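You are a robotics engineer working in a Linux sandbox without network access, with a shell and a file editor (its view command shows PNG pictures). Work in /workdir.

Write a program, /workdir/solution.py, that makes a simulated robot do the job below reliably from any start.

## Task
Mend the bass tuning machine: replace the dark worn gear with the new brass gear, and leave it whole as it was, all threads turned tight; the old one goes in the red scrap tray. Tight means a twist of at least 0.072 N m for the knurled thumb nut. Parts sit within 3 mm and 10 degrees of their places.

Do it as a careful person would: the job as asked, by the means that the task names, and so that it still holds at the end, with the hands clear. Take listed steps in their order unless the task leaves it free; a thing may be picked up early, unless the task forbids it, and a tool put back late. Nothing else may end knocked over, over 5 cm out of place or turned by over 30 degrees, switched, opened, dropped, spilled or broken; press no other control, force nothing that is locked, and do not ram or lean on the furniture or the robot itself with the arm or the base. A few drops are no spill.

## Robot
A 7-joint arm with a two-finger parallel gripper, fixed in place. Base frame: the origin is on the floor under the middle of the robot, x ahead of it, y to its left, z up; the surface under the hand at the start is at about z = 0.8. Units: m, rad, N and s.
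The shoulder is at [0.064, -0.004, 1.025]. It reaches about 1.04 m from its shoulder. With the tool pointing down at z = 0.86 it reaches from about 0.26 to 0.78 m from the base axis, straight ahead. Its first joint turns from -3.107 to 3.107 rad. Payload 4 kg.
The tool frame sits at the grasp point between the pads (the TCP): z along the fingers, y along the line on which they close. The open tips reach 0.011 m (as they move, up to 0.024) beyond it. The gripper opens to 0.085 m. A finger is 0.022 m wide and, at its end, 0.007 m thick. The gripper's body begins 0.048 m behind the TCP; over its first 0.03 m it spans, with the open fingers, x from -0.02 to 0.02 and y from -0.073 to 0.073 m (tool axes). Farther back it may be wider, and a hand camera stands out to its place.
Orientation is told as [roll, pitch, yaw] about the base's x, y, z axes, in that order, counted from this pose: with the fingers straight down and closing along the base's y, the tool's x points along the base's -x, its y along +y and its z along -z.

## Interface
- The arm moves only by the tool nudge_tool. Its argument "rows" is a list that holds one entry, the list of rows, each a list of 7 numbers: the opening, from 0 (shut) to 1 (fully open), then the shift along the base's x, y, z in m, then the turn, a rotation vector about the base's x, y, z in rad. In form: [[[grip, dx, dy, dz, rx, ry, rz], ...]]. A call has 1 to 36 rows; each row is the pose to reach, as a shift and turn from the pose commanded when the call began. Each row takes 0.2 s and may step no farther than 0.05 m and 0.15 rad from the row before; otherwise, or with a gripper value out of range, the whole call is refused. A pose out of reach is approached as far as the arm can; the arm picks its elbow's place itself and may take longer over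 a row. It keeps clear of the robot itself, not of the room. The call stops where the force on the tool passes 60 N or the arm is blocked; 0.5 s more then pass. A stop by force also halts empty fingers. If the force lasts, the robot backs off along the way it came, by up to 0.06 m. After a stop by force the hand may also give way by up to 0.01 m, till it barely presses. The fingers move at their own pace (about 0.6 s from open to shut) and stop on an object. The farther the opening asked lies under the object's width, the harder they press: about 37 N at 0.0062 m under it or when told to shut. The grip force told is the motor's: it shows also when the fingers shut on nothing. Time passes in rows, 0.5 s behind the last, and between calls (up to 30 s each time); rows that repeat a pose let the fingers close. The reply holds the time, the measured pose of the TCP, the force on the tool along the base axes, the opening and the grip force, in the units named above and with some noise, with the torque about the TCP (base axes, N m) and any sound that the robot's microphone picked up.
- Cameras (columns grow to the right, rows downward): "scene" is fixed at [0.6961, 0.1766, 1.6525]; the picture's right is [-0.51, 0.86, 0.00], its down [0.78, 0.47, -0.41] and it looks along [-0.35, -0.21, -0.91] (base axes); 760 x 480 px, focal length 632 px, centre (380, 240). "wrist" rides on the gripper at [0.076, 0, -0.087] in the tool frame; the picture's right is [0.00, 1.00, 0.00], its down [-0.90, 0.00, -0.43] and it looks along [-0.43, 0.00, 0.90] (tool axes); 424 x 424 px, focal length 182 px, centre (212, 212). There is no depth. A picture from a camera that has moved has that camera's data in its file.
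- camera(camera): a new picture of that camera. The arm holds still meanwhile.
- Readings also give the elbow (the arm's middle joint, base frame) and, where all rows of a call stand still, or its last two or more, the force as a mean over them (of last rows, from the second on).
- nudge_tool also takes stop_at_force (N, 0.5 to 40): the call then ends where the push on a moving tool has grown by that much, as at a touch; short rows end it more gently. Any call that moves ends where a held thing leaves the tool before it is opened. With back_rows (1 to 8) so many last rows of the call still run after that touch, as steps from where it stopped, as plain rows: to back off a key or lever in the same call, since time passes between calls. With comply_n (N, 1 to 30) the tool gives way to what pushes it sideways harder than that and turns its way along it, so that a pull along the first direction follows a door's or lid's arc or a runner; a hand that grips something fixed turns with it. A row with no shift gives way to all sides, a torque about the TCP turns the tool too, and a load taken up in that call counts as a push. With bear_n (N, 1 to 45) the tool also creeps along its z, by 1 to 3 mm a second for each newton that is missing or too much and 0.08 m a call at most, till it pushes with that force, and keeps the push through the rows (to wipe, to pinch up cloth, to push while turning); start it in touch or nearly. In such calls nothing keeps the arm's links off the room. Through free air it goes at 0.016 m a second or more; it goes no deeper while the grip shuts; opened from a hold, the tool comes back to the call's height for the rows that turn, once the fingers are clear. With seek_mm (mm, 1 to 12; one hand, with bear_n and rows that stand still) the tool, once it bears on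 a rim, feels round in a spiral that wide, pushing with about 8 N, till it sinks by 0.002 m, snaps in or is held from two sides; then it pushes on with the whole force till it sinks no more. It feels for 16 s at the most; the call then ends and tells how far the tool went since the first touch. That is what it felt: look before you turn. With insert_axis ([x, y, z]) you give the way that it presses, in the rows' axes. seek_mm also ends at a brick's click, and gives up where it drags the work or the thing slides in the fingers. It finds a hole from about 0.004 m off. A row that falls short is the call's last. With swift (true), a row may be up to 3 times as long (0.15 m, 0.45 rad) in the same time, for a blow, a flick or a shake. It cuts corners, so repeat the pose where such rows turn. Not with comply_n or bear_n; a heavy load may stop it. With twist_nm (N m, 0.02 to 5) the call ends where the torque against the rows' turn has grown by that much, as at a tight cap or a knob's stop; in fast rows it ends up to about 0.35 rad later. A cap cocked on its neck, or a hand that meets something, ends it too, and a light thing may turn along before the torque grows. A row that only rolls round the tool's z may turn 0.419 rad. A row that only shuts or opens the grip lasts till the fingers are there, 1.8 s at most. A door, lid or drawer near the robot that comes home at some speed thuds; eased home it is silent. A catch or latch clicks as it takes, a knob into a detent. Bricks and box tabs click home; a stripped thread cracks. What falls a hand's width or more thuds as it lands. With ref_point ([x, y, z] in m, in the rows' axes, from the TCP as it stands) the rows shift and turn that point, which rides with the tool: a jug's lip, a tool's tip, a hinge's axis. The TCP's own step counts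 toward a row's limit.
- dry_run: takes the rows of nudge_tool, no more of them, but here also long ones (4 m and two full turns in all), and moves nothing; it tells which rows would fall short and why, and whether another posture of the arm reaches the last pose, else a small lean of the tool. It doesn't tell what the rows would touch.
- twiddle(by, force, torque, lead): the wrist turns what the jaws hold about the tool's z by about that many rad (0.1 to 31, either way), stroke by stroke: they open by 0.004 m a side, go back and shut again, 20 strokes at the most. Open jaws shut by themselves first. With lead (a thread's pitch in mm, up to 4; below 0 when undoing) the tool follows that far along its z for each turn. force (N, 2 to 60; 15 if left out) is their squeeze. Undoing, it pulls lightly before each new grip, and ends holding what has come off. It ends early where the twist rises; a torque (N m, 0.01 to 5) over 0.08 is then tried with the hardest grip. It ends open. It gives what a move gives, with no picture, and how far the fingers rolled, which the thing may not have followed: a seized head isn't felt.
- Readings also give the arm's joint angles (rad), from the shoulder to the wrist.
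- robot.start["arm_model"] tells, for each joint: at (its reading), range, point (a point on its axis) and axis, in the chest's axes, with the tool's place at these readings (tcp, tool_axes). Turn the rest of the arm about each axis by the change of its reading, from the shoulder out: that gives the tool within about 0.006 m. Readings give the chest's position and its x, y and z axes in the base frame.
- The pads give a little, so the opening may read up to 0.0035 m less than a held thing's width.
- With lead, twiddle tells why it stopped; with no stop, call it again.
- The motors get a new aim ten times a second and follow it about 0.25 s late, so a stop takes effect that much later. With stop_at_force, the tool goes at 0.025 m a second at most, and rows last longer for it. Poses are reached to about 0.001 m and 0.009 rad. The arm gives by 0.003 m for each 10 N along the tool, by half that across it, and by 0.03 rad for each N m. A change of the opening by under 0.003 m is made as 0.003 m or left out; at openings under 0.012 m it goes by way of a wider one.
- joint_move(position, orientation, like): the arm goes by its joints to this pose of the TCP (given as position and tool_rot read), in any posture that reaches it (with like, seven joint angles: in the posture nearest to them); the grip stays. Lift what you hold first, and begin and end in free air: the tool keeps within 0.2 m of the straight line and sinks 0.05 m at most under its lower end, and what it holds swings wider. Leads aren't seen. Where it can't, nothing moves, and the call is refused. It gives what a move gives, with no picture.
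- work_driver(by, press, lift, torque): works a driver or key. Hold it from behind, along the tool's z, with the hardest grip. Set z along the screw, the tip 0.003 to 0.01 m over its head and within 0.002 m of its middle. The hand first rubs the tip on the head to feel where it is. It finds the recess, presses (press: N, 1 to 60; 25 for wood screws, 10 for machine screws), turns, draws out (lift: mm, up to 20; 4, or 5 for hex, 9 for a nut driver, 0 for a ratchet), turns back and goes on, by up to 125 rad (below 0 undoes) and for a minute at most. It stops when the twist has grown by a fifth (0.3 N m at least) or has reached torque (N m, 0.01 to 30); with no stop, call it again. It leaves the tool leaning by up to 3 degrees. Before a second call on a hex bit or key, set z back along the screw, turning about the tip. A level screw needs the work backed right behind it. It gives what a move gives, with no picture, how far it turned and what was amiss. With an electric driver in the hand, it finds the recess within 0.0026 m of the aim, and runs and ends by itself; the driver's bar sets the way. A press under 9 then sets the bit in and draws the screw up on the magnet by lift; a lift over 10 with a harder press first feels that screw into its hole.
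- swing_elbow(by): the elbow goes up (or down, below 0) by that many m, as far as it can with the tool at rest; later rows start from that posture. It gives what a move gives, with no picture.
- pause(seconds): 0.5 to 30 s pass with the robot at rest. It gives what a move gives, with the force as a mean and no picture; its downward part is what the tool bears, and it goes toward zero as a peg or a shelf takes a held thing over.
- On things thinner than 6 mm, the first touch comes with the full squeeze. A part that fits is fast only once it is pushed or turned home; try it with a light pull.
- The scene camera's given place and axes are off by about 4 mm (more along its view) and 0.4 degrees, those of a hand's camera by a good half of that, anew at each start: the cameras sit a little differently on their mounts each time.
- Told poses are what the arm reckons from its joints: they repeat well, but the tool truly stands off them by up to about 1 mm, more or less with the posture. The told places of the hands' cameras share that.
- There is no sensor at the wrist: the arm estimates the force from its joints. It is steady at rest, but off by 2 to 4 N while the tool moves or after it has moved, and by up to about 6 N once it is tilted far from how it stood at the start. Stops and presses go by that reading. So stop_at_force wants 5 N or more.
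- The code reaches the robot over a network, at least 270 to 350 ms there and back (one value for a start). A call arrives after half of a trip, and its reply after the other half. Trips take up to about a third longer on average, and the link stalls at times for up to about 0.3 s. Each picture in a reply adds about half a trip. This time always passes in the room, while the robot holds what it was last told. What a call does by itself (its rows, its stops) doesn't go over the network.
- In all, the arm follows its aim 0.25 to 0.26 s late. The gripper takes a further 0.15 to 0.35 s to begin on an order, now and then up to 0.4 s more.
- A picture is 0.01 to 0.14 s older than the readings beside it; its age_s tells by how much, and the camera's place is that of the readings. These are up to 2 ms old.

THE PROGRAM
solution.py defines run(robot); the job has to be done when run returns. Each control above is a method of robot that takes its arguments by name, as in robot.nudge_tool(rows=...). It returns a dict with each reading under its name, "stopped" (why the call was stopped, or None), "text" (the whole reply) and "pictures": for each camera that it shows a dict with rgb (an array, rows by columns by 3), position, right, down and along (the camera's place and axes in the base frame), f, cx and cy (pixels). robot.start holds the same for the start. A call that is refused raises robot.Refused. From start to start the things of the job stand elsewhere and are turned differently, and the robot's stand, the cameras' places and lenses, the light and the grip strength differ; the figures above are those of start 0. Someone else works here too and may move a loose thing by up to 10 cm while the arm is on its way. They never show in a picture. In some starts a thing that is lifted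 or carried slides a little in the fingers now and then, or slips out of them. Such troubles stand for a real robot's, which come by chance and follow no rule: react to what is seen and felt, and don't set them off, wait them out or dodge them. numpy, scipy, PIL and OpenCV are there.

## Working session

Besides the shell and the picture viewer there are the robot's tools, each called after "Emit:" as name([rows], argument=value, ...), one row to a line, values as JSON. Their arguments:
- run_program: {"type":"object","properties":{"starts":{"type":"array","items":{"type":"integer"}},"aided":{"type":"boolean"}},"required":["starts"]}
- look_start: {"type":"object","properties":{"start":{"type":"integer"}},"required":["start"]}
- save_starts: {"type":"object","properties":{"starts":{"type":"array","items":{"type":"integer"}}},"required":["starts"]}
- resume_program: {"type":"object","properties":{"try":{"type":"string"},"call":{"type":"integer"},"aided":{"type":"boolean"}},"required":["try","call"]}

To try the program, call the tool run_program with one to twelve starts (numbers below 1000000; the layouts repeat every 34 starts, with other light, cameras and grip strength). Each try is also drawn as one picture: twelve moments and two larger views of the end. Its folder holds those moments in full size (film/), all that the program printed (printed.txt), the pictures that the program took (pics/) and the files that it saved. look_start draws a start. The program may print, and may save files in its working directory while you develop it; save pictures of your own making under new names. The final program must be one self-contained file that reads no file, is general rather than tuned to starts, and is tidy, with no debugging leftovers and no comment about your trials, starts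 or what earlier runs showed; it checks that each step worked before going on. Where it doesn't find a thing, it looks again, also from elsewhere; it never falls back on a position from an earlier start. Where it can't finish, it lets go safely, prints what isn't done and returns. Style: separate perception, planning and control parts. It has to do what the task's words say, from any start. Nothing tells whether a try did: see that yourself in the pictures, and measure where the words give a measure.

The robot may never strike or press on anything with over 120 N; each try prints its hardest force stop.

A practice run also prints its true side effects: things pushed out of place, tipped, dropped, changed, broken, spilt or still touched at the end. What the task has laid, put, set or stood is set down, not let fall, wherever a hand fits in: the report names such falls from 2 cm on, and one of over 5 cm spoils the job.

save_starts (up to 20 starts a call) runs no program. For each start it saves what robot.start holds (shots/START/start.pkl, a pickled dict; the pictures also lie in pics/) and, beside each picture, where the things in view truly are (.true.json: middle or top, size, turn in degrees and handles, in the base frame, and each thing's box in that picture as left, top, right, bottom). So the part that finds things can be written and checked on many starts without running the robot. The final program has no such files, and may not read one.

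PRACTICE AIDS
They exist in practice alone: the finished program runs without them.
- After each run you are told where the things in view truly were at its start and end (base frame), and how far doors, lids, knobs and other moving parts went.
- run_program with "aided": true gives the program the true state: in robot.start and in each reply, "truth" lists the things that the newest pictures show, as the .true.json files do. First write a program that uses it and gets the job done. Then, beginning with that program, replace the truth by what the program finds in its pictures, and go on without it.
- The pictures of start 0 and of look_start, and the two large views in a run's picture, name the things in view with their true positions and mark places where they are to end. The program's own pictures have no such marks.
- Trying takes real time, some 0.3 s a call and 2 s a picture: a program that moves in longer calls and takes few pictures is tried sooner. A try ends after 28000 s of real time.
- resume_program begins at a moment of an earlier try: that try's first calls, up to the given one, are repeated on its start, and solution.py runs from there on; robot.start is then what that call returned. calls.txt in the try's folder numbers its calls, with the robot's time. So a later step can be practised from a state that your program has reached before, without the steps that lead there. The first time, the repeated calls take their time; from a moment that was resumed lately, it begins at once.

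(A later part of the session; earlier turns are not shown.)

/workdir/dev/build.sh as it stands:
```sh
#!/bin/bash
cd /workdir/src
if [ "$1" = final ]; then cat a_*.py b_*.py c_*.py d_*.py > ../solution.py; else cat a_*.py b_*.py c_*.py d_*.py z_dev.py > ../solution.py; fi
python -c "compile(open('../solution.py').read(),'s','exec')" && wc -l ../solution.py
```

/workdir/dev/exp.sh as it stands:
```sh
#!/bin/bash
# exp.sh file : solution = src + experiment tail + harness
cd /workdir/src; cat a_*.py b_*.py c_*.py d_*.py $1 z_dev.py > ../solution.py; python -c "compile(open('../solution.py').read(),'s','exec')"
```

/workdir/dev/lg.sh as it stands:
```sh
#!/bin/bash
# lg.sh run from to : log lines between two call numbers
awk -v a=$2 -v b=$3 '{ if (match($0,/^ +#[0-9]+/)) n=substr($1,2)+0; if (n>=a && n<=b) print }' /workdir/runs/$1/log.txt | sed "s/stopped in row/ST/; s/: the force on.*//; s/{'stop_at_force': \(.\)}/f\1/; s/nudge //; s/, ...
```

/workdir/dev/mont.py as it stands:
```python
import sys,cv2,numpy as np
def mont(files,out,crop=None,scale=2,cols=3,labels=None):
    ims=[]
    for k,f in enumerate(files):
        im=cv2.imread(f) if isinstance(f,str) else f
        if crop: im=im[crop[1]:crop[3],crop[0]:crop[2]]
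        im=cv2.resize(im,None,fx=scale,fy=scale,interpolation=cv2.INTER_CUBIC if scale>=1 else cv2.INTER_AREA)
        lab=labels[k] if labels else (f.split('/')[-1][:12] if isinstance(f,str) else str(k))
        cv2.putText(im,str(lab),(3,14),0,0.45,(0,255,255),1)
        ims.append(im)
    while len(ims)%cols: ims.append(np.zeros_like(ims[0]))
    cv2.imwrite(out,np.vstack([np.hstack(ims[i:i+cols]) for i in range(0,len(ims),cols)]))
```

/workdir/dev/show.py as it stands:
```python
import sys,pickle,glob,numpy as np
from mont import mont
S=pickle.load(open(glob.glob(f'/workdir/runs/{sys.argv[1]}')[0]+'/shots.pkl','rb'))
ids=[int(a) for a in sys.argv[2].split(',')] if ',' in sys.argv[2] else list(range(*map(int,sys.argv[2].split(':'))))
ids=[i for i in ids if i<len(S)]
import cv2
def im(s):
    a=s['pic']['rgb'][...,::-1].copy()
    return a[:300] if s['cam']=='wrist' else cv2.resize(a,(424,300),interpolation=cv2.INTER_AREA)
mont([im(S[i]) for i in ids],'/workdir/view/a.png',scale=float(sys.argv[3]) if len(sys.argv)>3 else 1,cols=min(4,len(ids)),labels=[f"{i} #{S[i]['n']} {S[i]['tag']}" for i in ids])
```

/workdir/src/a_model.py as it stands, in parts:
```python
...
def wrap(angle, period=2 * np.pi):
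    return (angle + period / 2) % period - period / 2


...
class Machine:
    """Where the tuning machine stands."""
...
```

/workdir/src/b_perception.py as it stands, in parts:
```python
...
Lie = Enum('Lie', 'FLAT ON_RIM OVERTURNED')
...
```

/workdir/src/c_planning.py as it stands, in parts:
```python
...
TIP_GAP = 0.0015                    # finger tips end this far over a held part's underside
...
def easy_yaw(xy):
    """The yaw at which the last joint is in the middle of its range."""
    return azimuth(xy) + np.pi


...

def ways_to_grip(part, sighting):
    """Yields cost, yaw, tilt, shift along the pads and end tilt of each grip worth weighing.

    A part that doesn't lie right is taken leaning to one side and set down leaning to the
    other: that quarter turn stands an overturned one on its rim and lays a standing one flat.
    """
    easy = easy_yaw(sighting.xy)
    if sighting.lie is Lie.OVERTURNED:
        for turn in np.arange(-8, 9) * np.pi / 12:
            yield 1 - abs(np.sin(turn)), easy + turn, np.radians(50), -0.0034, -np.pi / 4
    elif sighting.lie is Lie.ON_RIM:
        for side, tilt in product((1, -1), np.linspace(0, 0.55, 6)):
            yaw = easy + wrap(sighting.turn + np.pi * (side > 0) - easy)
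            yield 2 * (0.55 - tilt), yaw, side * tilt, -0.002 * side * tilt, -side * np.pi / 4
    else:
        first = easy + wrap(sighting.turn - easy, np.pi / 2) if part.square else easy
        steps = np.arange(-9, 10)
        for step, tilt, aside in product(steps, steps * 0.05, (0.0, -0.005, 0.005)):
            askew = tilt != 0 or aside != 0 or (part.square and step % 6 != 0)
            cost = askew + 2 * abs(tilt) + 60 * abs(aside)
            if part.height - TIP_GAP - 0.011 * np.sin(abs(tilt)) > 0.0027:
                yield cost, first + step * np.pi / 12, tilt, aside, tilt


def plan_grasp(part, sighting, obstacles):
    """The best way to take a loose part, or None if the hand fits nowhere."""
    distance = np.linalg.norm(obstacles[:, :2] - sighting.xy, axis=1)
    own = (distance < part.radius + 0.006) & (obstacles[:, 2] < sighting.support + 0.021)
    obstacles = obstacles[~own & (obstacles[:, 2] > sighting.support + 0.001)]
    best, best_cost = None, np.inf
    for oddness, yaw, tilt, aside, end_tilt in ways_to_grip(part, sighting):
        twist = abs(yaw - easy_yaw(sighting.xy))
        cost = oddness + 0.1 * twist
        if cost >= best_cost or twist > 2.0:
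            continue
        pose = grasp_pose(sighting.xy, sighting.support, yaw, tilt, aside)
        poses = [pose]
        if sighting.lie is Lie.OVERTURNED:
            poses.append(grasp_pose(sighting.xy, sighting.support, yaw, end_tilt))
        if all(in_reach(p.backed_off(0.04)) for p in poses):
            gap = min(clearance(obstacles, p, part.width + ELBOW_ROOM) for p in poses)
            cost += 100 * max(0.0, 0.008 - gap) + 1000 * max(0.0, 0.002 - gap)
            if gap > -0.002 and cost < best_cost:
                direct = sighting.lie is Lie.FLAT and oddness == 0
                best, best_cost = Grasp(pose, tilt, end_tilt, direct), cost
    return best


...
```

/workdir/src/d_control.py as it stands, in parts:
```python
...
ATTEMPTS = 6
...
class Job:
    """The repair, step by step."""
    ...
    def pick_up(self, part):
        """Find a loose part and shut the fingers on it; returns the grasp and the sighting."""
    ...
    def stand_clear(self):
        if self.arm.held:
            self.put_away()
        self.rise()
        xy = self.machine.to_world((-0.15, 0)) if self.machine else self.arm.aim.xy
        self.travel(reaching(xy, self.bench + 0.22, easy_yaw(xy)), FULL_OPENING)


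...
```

View /workdir/view/a.png

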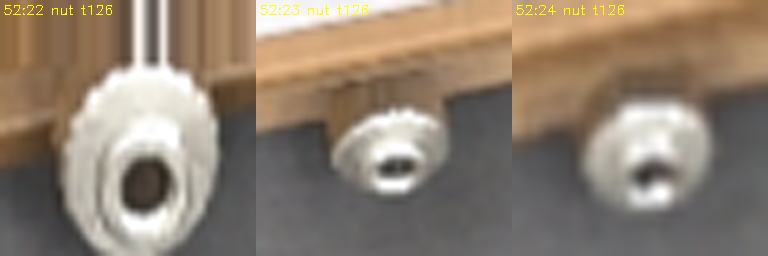

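```bash
cd /workdir; python - <<'E'
p='src/c_planning.py'; s=open(p).read()
old=s[s.index('def ways_to_grip('):s.index('def plan_grasp(')]
s=s.replace(old,'''def ways_to_grip(part, sighting):
    """Yields cost, yaw, tilt, shift along the pads and end tilt of each grip worth weighing.

    A part that doesn't lie right is taken leaning to one side and set down leaning to the
    other: that quarter turn stands an overturned one on its rim and lays a standing one flat.
    Where there is no room for that, a standing one is first just carried into the open.
    """
    easy, steps = easy_yaw(sighting.xy), np.arange(-9, 10)
    dodges = [(2 * abs(tilt) + 60 * abs(aside), tilt, aside)
              for tilt, aside in product(steps * 0.05, (0.0, -0.005, 0.005))]
    if sighting.lie is Lie.OVERTURNED:
        for turn in np.arange(-8, 9) * np.pi / 12:
            yield 1 - abs(np.sin(turn)), easy + turn, np.radians(50), -0.0034, -np.pi / 4
    elif sighting.lie is Lie.ON_RIM:
        for side in (1, -1):
            yaw = easy + wrap(sighting.turn + np.pi * (side > 0) - easy)
            for tilt in np.linspace(0, 0.55, 6):
                yield 2 * (0.55 - tilt), yaw, side * tilt, -0.002 * side * tilt, -side * np.pi / 4
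            for cost, tilt, aside in dodges:
                yield 2 + cost, yaw, tilt, aside, tilt
    else:
        first = easy + wrap(sighting.turn - easy, np.pi / 2) if part.square else easy
        for step, (cost, tilt, aside) in product(steps, dodges):
            askew = cost > 0 or (part.square and step % 6 != 0)
            if part.height - TIP_GAP - 0.011 * np.sin(abs(tilt)) > 0.0027:
                yield askew + cost, first + step * np.pi / 12, tilt, aside, tilt


''')
open(p,'w').write(s)
E
cat > dev/res.sh <<'E'
#!/bin/bash
# res.sh run 'python state' : build an experiment that resumes with the run's machine
python - "$1" "$2" <<'P'
import sys,re
l=[l for l in open(f'/workdir/runs/{sys.argv[1]}/log.txt') if 'measure_machine' in l][-1]
x=[float(a) for a in re.findall(r'-?\d+\.\d*(?:e-?\d+)?',l)]
open('/workdir/dev/e3.py','w').write(f'''

def run(robot):
    job = Job(robot); arm = job.arm
    job.machine = Machine(np.array({x[:2]}), np.radians({x[2]}), {x[3]})
    job.mount_error = np.array({x[4:10]}); arm.opening = 0.0
    {sys.argv[2]}
    job.stand_clear()
''')
P
/workdir/dev/exp.sh ../dev/e3.py; cat /workdir/dev/e3.py
E
chmod +x dev/res.sh; dev/res.sh 029_start52 'job.on_post = {NEW_GEAR, WASHER}; job.after_drop(NUT); job.fit(NUT)'
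```

```text
def run(robot):
    job = Job(robot); arm = job.arm
    job.machine = Machine(np.array([0.6145, -0.0803]), np.radians(-0.2), 0.8)
    job.mount_error = np.array([-0.001, -0.0011, -0.0013, -0.0037, -0.0008, -0.0]); arm.opening = 0.0
    job.on_post = {NEW_GEAR, WASHER}; job.after_drop(NUT); job.fit(NUT)
    job.stand_clear()
```

Emit:
resume_program(try="029_start52", call=144, aided=true)

```text
start 52: the program ran to its end; ended at 1105 s after 204 calls; force stops 0; side effects: none; picture: runs/030_start52/film.png
truly, at the start (base frame, m): new brass gear middle [0.452, -0.262, 0.805], turned -180.0 degrees; white thrust washer middle [0.615, -0.08, 0.856], turned -90.0 degrees; knurled thumb nut middle [0.615, -0.08, 0.864], turned -90.0 degrees; dark worn gear middle [0.615, -0.08, 0.848], turned -90.0 degrees; scrap top [0.7, 0.049, 0.804], turned -108.0 degrees; nine volt battery middle [0.698, -0.3, 0.808], turned 180.0 degrees; red test probe middle [0.745, -0.2, 0.806], turned -90.0 degrees; white index card middle [0.68, -0.44, 0.8], turned -90.0 degrees; black test probe middle [0.745, -0.12, 0.806], turned -90.0 degrees; cream spare pickup middle [0.79, -0.31, 0.807], turned -82.0 degrees; third tuning peg middle [0.698, 0.017, 0.833], turned to -0.0 degrees (shut 0.0, open 360.0); second tuning peg middle [0.698, 0.051, 0.833], turned to -0.0 degrees (shut 0.0, open 360.0)
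truly, at the end (base frame, m): new brass gear middle [0.615, -0.08, 0.848], turned 177.0 degrees; white thrust washer middle [0.615, -0.08, 0.856], turned -96.0 degrees; knurled thumb nut middle [0.615, -0.08, 0.864], turned 179.0 degrees; dark worn gear middle [0.672, 0.026, 0.808], turned -89.0 degrees; scrap top [0.7, 0.049, 0.804], turned -108.0 degrees; third tuning peg middle [0.698, 0.017, 0.833], turned to -0.0 degrees (shut 0.0, open 360.0); second tuning peg middle [0.698, 0.051, 0.833], turned to -0.0 degrees (shut 0.0, open 360.0); first tuning peg middle [0.698, 0.085, 0.833], turned to -0.0 degrees (shut 0.0, open 360.0); red scrap tray middle [0.7, 0.049, 0.81], turned -108.0 degrees; black test probe middle [0.745, -0.12, 0.806], turned -90.0 degrees; red test probe middle [0.745, -0.2, 0.806], turned -90.0 degrees; nine volt battery middle [0.698, -0.3, 0.808], turned 180.0 degrees; sixth tuning peg middle [0.802, 0.017, 0.833], turned to 0.0 degrees (shut 0.0, open 360.0); fifth tuning peg middle [0.802, 0.051, 0.833], turned to 0.0 degrees (shut 0.0, open 360.0); fourth tuning peg middle [0.802, 0.085, 0.833], turned to 0.0 degrees (shut 0.0, open 360.0); cork-faced neck rest middle [0.75, 0.2, 0.818], turned -90.0 degrees
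truly, parts that move: third tuning peg turns from 0 (shut) to 360 (open) degrees: -0 at the start, -0 to -0 on the way, -0 at the end; second tuning peg turns from 0 (shut) to 360 (open) degrees: -0 at the start, -0 to -0 on the way, -0 at the end; first tuning peg turns from 0 (shut) to 360 (open) degrees: -0 at the start, -0 to -0 on the way, -0 at the end; sixth tuning peg turns from 0 (shut) to 360 (open) degrees: 0 at the start, 0 to 0 on the way, 0 at the end; fifth tuning peg turns from 0 (shut) to 360 (open) degrees: 0 at the start, 0 to 0 on the way, 0 at the end; fourth tuning peg turns from 0 (shut) to 360 (open) degrees: 0 at the start, 0 to 0 on the way, 0 at the end; first string post turns from 0 (shut) to 360 (open) degrees: -0 at the start, -0 to -0 on the way, -0 at the end
```

```bash
cd /workdir/dev; grep "^>\|SHOT\|plan_grasp\|!!\|= start_thread\|= tighten\|= find_loose" ../runs/030_start52/log.txt | grep -v "> find_loose\|close_in\|see_held\|feel_st" | sed 's/old\[.*nut/nut/; s/tray.*//; s/new\[.*nut/nut/' | cut -c1-110
```

```text
> after_drop [thumb nut]
> fit [thumb nut]
>> take_true [thumb nut]
>>> pick_up [thumb nut]
    #9 SHOT0 wrist nut[0.577, -0.093, 0.81]/-103/126 
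    #11 SHOT1 wrist nut[0.577, -0.093, 0.81]/-103/126 
  = find_loose [S([ 0.5753 -0.0929] 0.8000 -180 0.95 ON)]
  = plan_grasp G(P([ 0.5661 -0.0929  0.8276] 3.14 [ 0.  -0.4]) False)
>>> park [thumb nut 0.4000]
    #23 SHOT2 wrist nut[0.433, -0.079, 0.884]/-109/149 
>>>> set_down [thumb nut P([ 0.5029 -0.089   0.8276] 4.53 [ 0.39 -0.07])]
>>> pick_up [thumb nut]
    #32 SHOT3 wrist nut[0.506, -0.072, 0.805]/-32/180 
  = find_loose [S([ 0.5053 -0.072 ] 0.8000 0 1.00 FL)]
  = plan_grasp G(P([ 0.5053 -0.072   0.8252] 2.98 [-0. -0.]) True)
>>>> still_there [thumb nut S([ 0.5053 -0.072 ] 0.8000 0 1.00 FL)]
    #36 SHOT4 wrist nut[0.506, -0.072, 0.805]/-32/180 
    #41 SHOT5 wrist nut[0.506, -0.072, 0.806]/-32/180 
    #45 SHOT6 wrist nut[0.575, -0.081, 0.886]/-23/180 
>> put_on [thumb nut 0.0003 0.0000]
>>> start_thread [0.8842]
  = start_thread False
>> park [thumb nut]
    #52 SHOT7 wrist nut[0.429, -0.08, 0.885]/-23/180 
>>> set_down [thumb nut P([ 0.4645 -0.0798  0.8252] 3.14 [-0. -0.])]
>> take_true [thumb nut]
>>> pick_up [thumb nut]
    #61 SHOT8 wrist nut[0.465, -0.08, 0.805]/-23/180 
  = find_loose [S([ 0.4643 -0.0795] 0.8000 0 1.00 FL)]
  = plan_grasp G(P([ 0.4615 -0.094   0.8252] 4.52 [ 0.86 -0.17]) False)
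>>>> still_there [thumb nut S([ 0.4643 -0.0795] 0.8000 0 1.00 OV)]
    #65 SHOT9 wrist nut[0.465, -0.08, 0.805]/-23/180 
>>> tip_over [thumb nut G(P([ 0.4615 -0.094   0.8252] 4.52 [ 0.86 -0.17]) False) S([ 0.4643 -0.0795] 0.8000 0 
>>>> set_down [thumb nut P([ 0.4676 -0.063   0.826 ] 4.52 [-0.77  0.15])]
>>> pick_up [thumb nut]
    #79 SHOT10 wrist nut[0.463, -0.083, 0.808]/-11/90 
  = find_loose [S([ 0.4626 -0.0831] 0.8000 77 0.95 ON)]
  = plan_grasp G(P([ 0.4602 -0.0941  0.8275] 4.49 [ 0.54 -0.12]) False)
>>> park [thumb nut -0.7854]
    #91 SHOT11 wrist nut[0.429, -0.079, 0.883]/-77/59 
>>>> set_down [thumb nut P([ 0.5015 -0.0964  0.826 ] 1.39 [ 0.77 -0.14])]
>>> pick_up [thumb nut]
    #100 SHOT12 wrist nut[0.504, -0.082, 0.805]/-168/0 
  = find_loose [S([ 0.5041 -0.082 ] 0.8000 0 1.00 FL)]
  = plan_grasp G(P([ 0.5041 -0.082   0.8252] 2.96 [-0. -0.]) True)
>>>> still_there [thumb nut S([ 0.5041 -0.082 ] 0.8000 0 1.00 FL)]
    #104 SHOT13 wrist nut[0.504, -0.082, 0.805]/-168/0 
    #109 SHOT14 wrist nut[0.504, -0.082, 0.805]/-168/0 
    #113 SHOT15 wrist nut[0.574, -0.08, 0.923]/-158/1 
>> put_on [thumb nut 0.0002 0.0000]
>>> start_thread [0.8842]
  = start_thread False
>> park [thumb nut]
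    #120 SHOT16 wrist nut[0.427, -0.08, 0.922]/-158/7 
>>> set_down [thumb nut P([ 0.4645 -0.0798  0.8252] 3.14 [-0. -0.])]
>> take_true [thumb nut]
>>> pick_up [thumb nut]
    #129 SHOT17 wrist nut[0.463, -0.074, 0.805]/148/180 
  = find_loose [S([ 0.4629 -0.0739] 0.8000 0 1.00 FL)]
  = plan_grasp G(P([ 0.4656 -0.0594  0.8252] 1.39 [-0.86  0.16]) False)
>>>> still_there [thumb nut S([ 0.4629 -0.0739] 0.8000 0 1.00 OV)]
    #133 SHOT18 wrist nut[0.463, -0.074, 0.805]/148/180 
>>> tip_over [thumb nut G(P([ 0.4656 -0.0594  0.8252] 1.39 [-0.86  0.16]) False) S([ 0.4629 -0.0739] 0.8000 0 
>>>> set_down [thumb nut P([ 0.4599 -0.0904  0.826 ] 1.39 [ 0.77 -0.14])]
>>> pick_up [thumb nut]
    #147 SHOT19 wrist nut[0.463, -0.071, 0.808]/168/90 
  = find_loose [S([ 0.4628 -0.0702] 0.8000 -103 0.95 ON)]
  = plan_grasp G(P([ 0.4653 -0.0592  0.8275] 4.49 [-0.54  0.12]) False)
>>> park [thumb nut 0.7854]
    #159 SHOT20 wrist nut[0.428, -0.079, 0.883]/103/58 
>>>> set_down [thumb nut P([ 0.5015 -0.0964  0.826 ] 4.53 [ 0.77 -0.14])]
>>> pick_up [thumb nut]
    #168 SHOT21 wrist nut[0.502, -0.092, 0.805]/-167/0 
  = find_loose [S([ 0.5019 -0.0923] 0.8000 0 1.00 FL)]
  = plan_grasp G(P([ 0.5019 -0.0923  0.8252] 2.94 [-0. -0.]) True)
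>>>> still_there [thumb nut S([ 0.5019 -0.0923] 0.8000 0 1.00 FL)]
    #172 SHOT22 wrist nut[0.502, -0.092, 0.805]/-167/0 
    #177 SHOT23 wrist nut[0.502, -0.092, 0.806]/-168/2 
    #181 SHOT24 wrist nut[0.575, -0.08, 0.886]/-157/2 
>> put_on [thumb nut 0.0002 0.0000]
>>> start_thread [0.8842]
  = start_thread True
>>> tighten_nut [0.8842]
  = tighten_nut True
> stand_clear []
    #204 SHOT25 wrist nut[0.615, -0.08, 0.864]/179/0 
```

```bash
cd /workdir/dev; ./lg.sh 030_start52 104 128 150 | sed 's/old\[.*nut/nut/; s/tray.*//; s/new\[.*nut/nut/' | grep -v "spot_\|measure_ring"; python show.py 030_start52 14,15,16,24 1; grep -c "see_held None" ../runs/0{18,24,27,28,29}*/log.txt | grep -v ":0"; for f in ../runs/0{28,29}*/log.txt; do grep -A3 "^>>> see_held" $f | grep -c "spot_rings \[\]"; done | tr '\n' ' '
```

```text
    #104 SHOT13 wrist nut[0.504,-0.082,0.805]/-168/0 
  = still_there True
    #105 f5 t 714.1 [0.5033,-0.0814,0.8238] [0.0,0.0,2.956] F [-0.8,3.2,-0.1] w 0.0275 0.1  ST 14
    #106 f5 t 715.6 [0.5032,-0.0815,0.8238] [0.0,0.0,2.956] F [-0.9,2.5,-0.3] w 0.0275 0.5  ST 3
    #107  t 717.0 [0.5043,-0.0821,0.8249] [0.0,0.0,2.956] F [-1.6,0.6,0.2] w 0.0275 0.0   
    #108  t 719.1 [0.5043,-0.0821,0.8249] [0.0,0.0,2.956] F [-1.7,0.6,0.2] w 0.0163 38.0   
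  = pick_up [G(P([ 0.5041 -0.082   0.8252] 2.96 [-0. -0.]) True) S([ 0.5041 -0.082 ] 0.8000 0 1.00 FL)]
>>> see_held [thumb nut]
    #109 SHOT14 wrist nut[0.504,-0.082,0.805]/-168/0 
  = see_held S([0.0002 0.0002] 0.7997 0 0.97 FL)
    #110  t 722.2 [0.5043,-0.0821,0.8603] [0.0,0.0,2.956] F [-0.6,1.5,-4.5] w 0.0163 37.8   
    #111  t 723.4 [0.5042,-0.0823,0.9049] [0.0,0.0,2.956] F [-0.7,0.3,-1.5] w 0.0163 0.5   
    #112  t 724.9 [0.5745,-0.0803,0.9045] [0.002,-0.002,3.138] F [-1.3,1.2,-0.3] w 0.0157 30.9   
>>> see_held [thumb nut]
    #113 SHOT15 wrist nut[0.574,-0.08,0.923]/-158/1 
  = take_true [0.0002 0.0000]
>> put_on [thumb nut 0.0002 0.0000]
    #114  t 728.2 [0.6146,-0.0802,0.9027] [-0.002,-0.002,-1.944] F [-0.4,2.5,-0.7] w 0.0157 30.6   
    #115 f6 t 731.1 [0.6144,-0.0802,0.8894] [-0.003,-0.002,-1.946] F [-0.7,2.1,1.9] w 0.0157 31.0  ST 10
    #116 f6 t 732.7 [0.6147,-0.0803,0.8895] [-0.002,-0.002,-1.946] F [-0.1,1.9,2.9] w 0.0157 30.6  ST 3
>>> start_thread [0.8842]
    #117 {'bear_n': 6,'seek_mm': 3} t 743.7 [0.6093,-0.0811,0.8841] [0.005,0.008,-1.944] F [-1.1,0.9,1.0] w 0.0157 30.8  ST 2: it sank and bears again
  = start_thread False
  = put_on False
>> park [thumb nut]
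    #118  t 745.6 [0.6092,-0.0812,0.9049] [0.005,0.008,-1.944] F [-2.4,0.2,-3.0] w 0.0157 30.3   
    #119  t 748.3 [0.4276,-0.0787,0.904] [0.0,0.0,3.135] F [0.1,0.2,-2.7] w 0.0154 30.7   
    #120 SHOT16 wrist nut[0.427,-0.08,0.922]/-158/7 
  = plan_parking P([ 0.4645 -0.0798  0.8252] 3.14 [-0. -0.])
    #121  t 750.2 [0.4648,-0.0799,0.9045] [0.0,-0.002,3.138] F [-2.1,1.9,0.9] w 0.0154 31.0   
    #122  t 751.5 [0.4643,-0.0798,0.8604] [0.0,0.0,3.138] F [-1.6,0.1,0.4] w 0.0154 31.4   
>>> set_down [thumb nut P([ 0.4645 -0.0798  0.8252] 3.14 [-0. -0.])]
    #123 f5 t 756.7 [0.4642,-0.0801,0.8239] [0.0,0.0,3.138] F [-3.3,-0.5,1.0] w 0.0154 30.7  ST 21
    #124 f5 t 758.3 [0.4643,-0.0802,0.8239] [0.0,0.0,3.138] F [-1.5,0.2,1.1] w 0.0154 31.1  ST 3
    #125  t 760.4 [0.4643,-0.0802,0.8239] [0.0,0.0,3.138] F [-1.0,1.0,0.0] w 0.0259 0.1   
    #126  t 762.9 [0.4644,-0.0797,0.8592] [0.0,0.002,3.138] F [0.9,1.3,-0.8] w 0.0259 0.1   
    #127  t 764.1 [0.464,-0.08,0.9052] [0.0,0.002,3.138] F [0.4,2.1,-2.2] w 0.0259 0.1   
  = set_down True
>> take_true [thumb nut]
>>> pick_up [thumb nut]
>>>> find_loose [thumb nut]
>>>>> close_in_on [thumb nut [ 0.4645 -0.0798]]
    #128  t 765.6 [0.3895,-0.0649,0.9048] [-0.003,0.002,2.952] F [0.6,-0.6,-0.2] w 0.0259 0.1   
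0 0 0 0 0 0 0 0 0 0 0 0 0 0 0 1 0 0 0 0 0 0 0 0 
```

View /workdir/view/a.png

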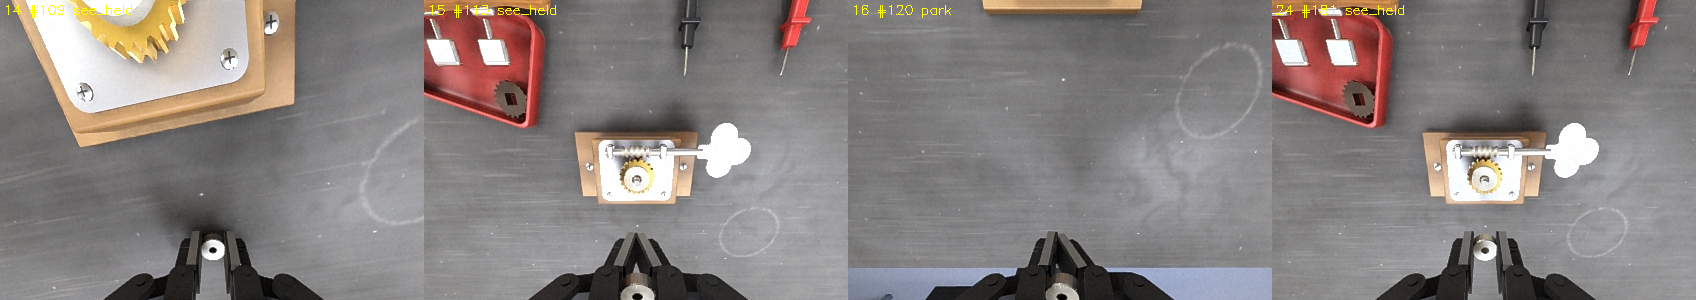

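```bash
cd /workdir; grep -B1 -A3 "^>>> see_held" runs/029_start49/log.txt | grep -B3 "spot_rings \[\]" | sed 's/old\[.*washer/w/; s/tray.*//' | cut -c1-150; for r in runs/0{18,24,25,27,28,29}*; do grep -A2 "see_held \[" $r/log.txt | grep -B2 "spot_rings \[\]" | grep SHOT | sed "s|^|$r|; s/old\[[^ ]* [^ ]* [^ ]* //; s/tray.*//" | cut -c1-170; done; sed -n '/def take_true/,/def see_held/p' src/d_control.py
```

```text
  = pick_up [G(P([ 0.6606 -0.1702  0.8251] 3.13 [-0. -0.]) True) S([ 0.6606 -0.1702] 0.7999 0 1.00 FL)]
>>> see_held [washer]
    #127 SHOT20 wrist w[0.661, -0.171, 0.803]/-93/0 nut[0.605, -0.18, 0.805]/-91/0 
  = spot_rings []
runs/029_start49    #127 SHOT20 wrist new[0.715, -0.18, 0.849]/180/0 washer[0.661, -0.171, 0.803]/-93/0 nut[0.605, -0.18, 0.805]/-91/0 
    def take_true(self, part):
        """Bring a part to the machine, taking it anew till it sits level and true in the hand.

        Returns how far along the pads its middle is from the TCP, and the turn of its bore.
        """
        for _ in range(ATTEMPTS):
            grasp, sighting = self.pick_up(part)
            if sighting.lie is Lie.OVERTURNED:
                self.tip_over(part, grasp, sighting)
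                continue
            if grasp.true_to_post:
                offset = (sighting.xy - self.arm.position[:2]) @ unit(self.arm.aim.yaw)
                before = self.see_held(part)
                beside = self.machine.to_world((-0.04, 0))
                self.travel(upright(beside, self.bench + TRAVEL, self.work_yaw))
                after = self.see_held(part)
                if before is None or after is None:
                    return offset, 0.0
                if np.linalg.norm(after.xy - before.xy) < 0.0025 and abs(after.turn) < 0.2:
                    return offset, after.turn
            self.park(part, grasp.end_tilt)
        raise Failure(f'the {part.name} does not stay put in the hand')

    def see_held(self, part):
```

```bash
cd /workdir; python - <<'E'
p='src/d_control.py'; s=open(p).read()
a='''                if before is None or after is None:
                    return offset, 0.0
                if np.linalg.norm(after.xy - before.xy) < 0.0025 and abs(after.turn) < 0.2:
                    return offset, after.turn
'''
b='''                if after is None:
                    if unseen_before:       # so it is hard to see, rather than shifted
                        return offset, 0.0
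                    unseen_before = True
                elif np.linalg.norm(after.xy - (before or after).xy) < 0.0025 and abs(after.turn) < 0.2:
                    return offset, after.turn
'''
assert a in s
s=s.replace(a,b).replace('''        """
        for _ in range(ATTEMPTS):
            grasp, sighting = self.pick_up(part)
            if sighting.lie is Lie.OVERTURNED''','''        """
        unseen_before = False
        for _ in range(ATTEMPTS):
            grasp, sighting = self.pick_up(part)
            if sighting.lie is Lie.OVERTURNED''')
s=s.replace('''                elif np.linalg.norm(after.xy - (before or after).xy) < 0.0025 and abs(after.turn) < 0.2:
                    return offset, after.turn
''','''                else:
                    shift = np.linalg.norm(after.xy - before.xy) if before else 0.0
                    if shift < 0.0025 and abs(after.turn) < 0.2:
                        return offset, after.turn
''')
open(p,'w').write(s)
E
dev/build.sh
```

```text
1503 ../solution.py
```

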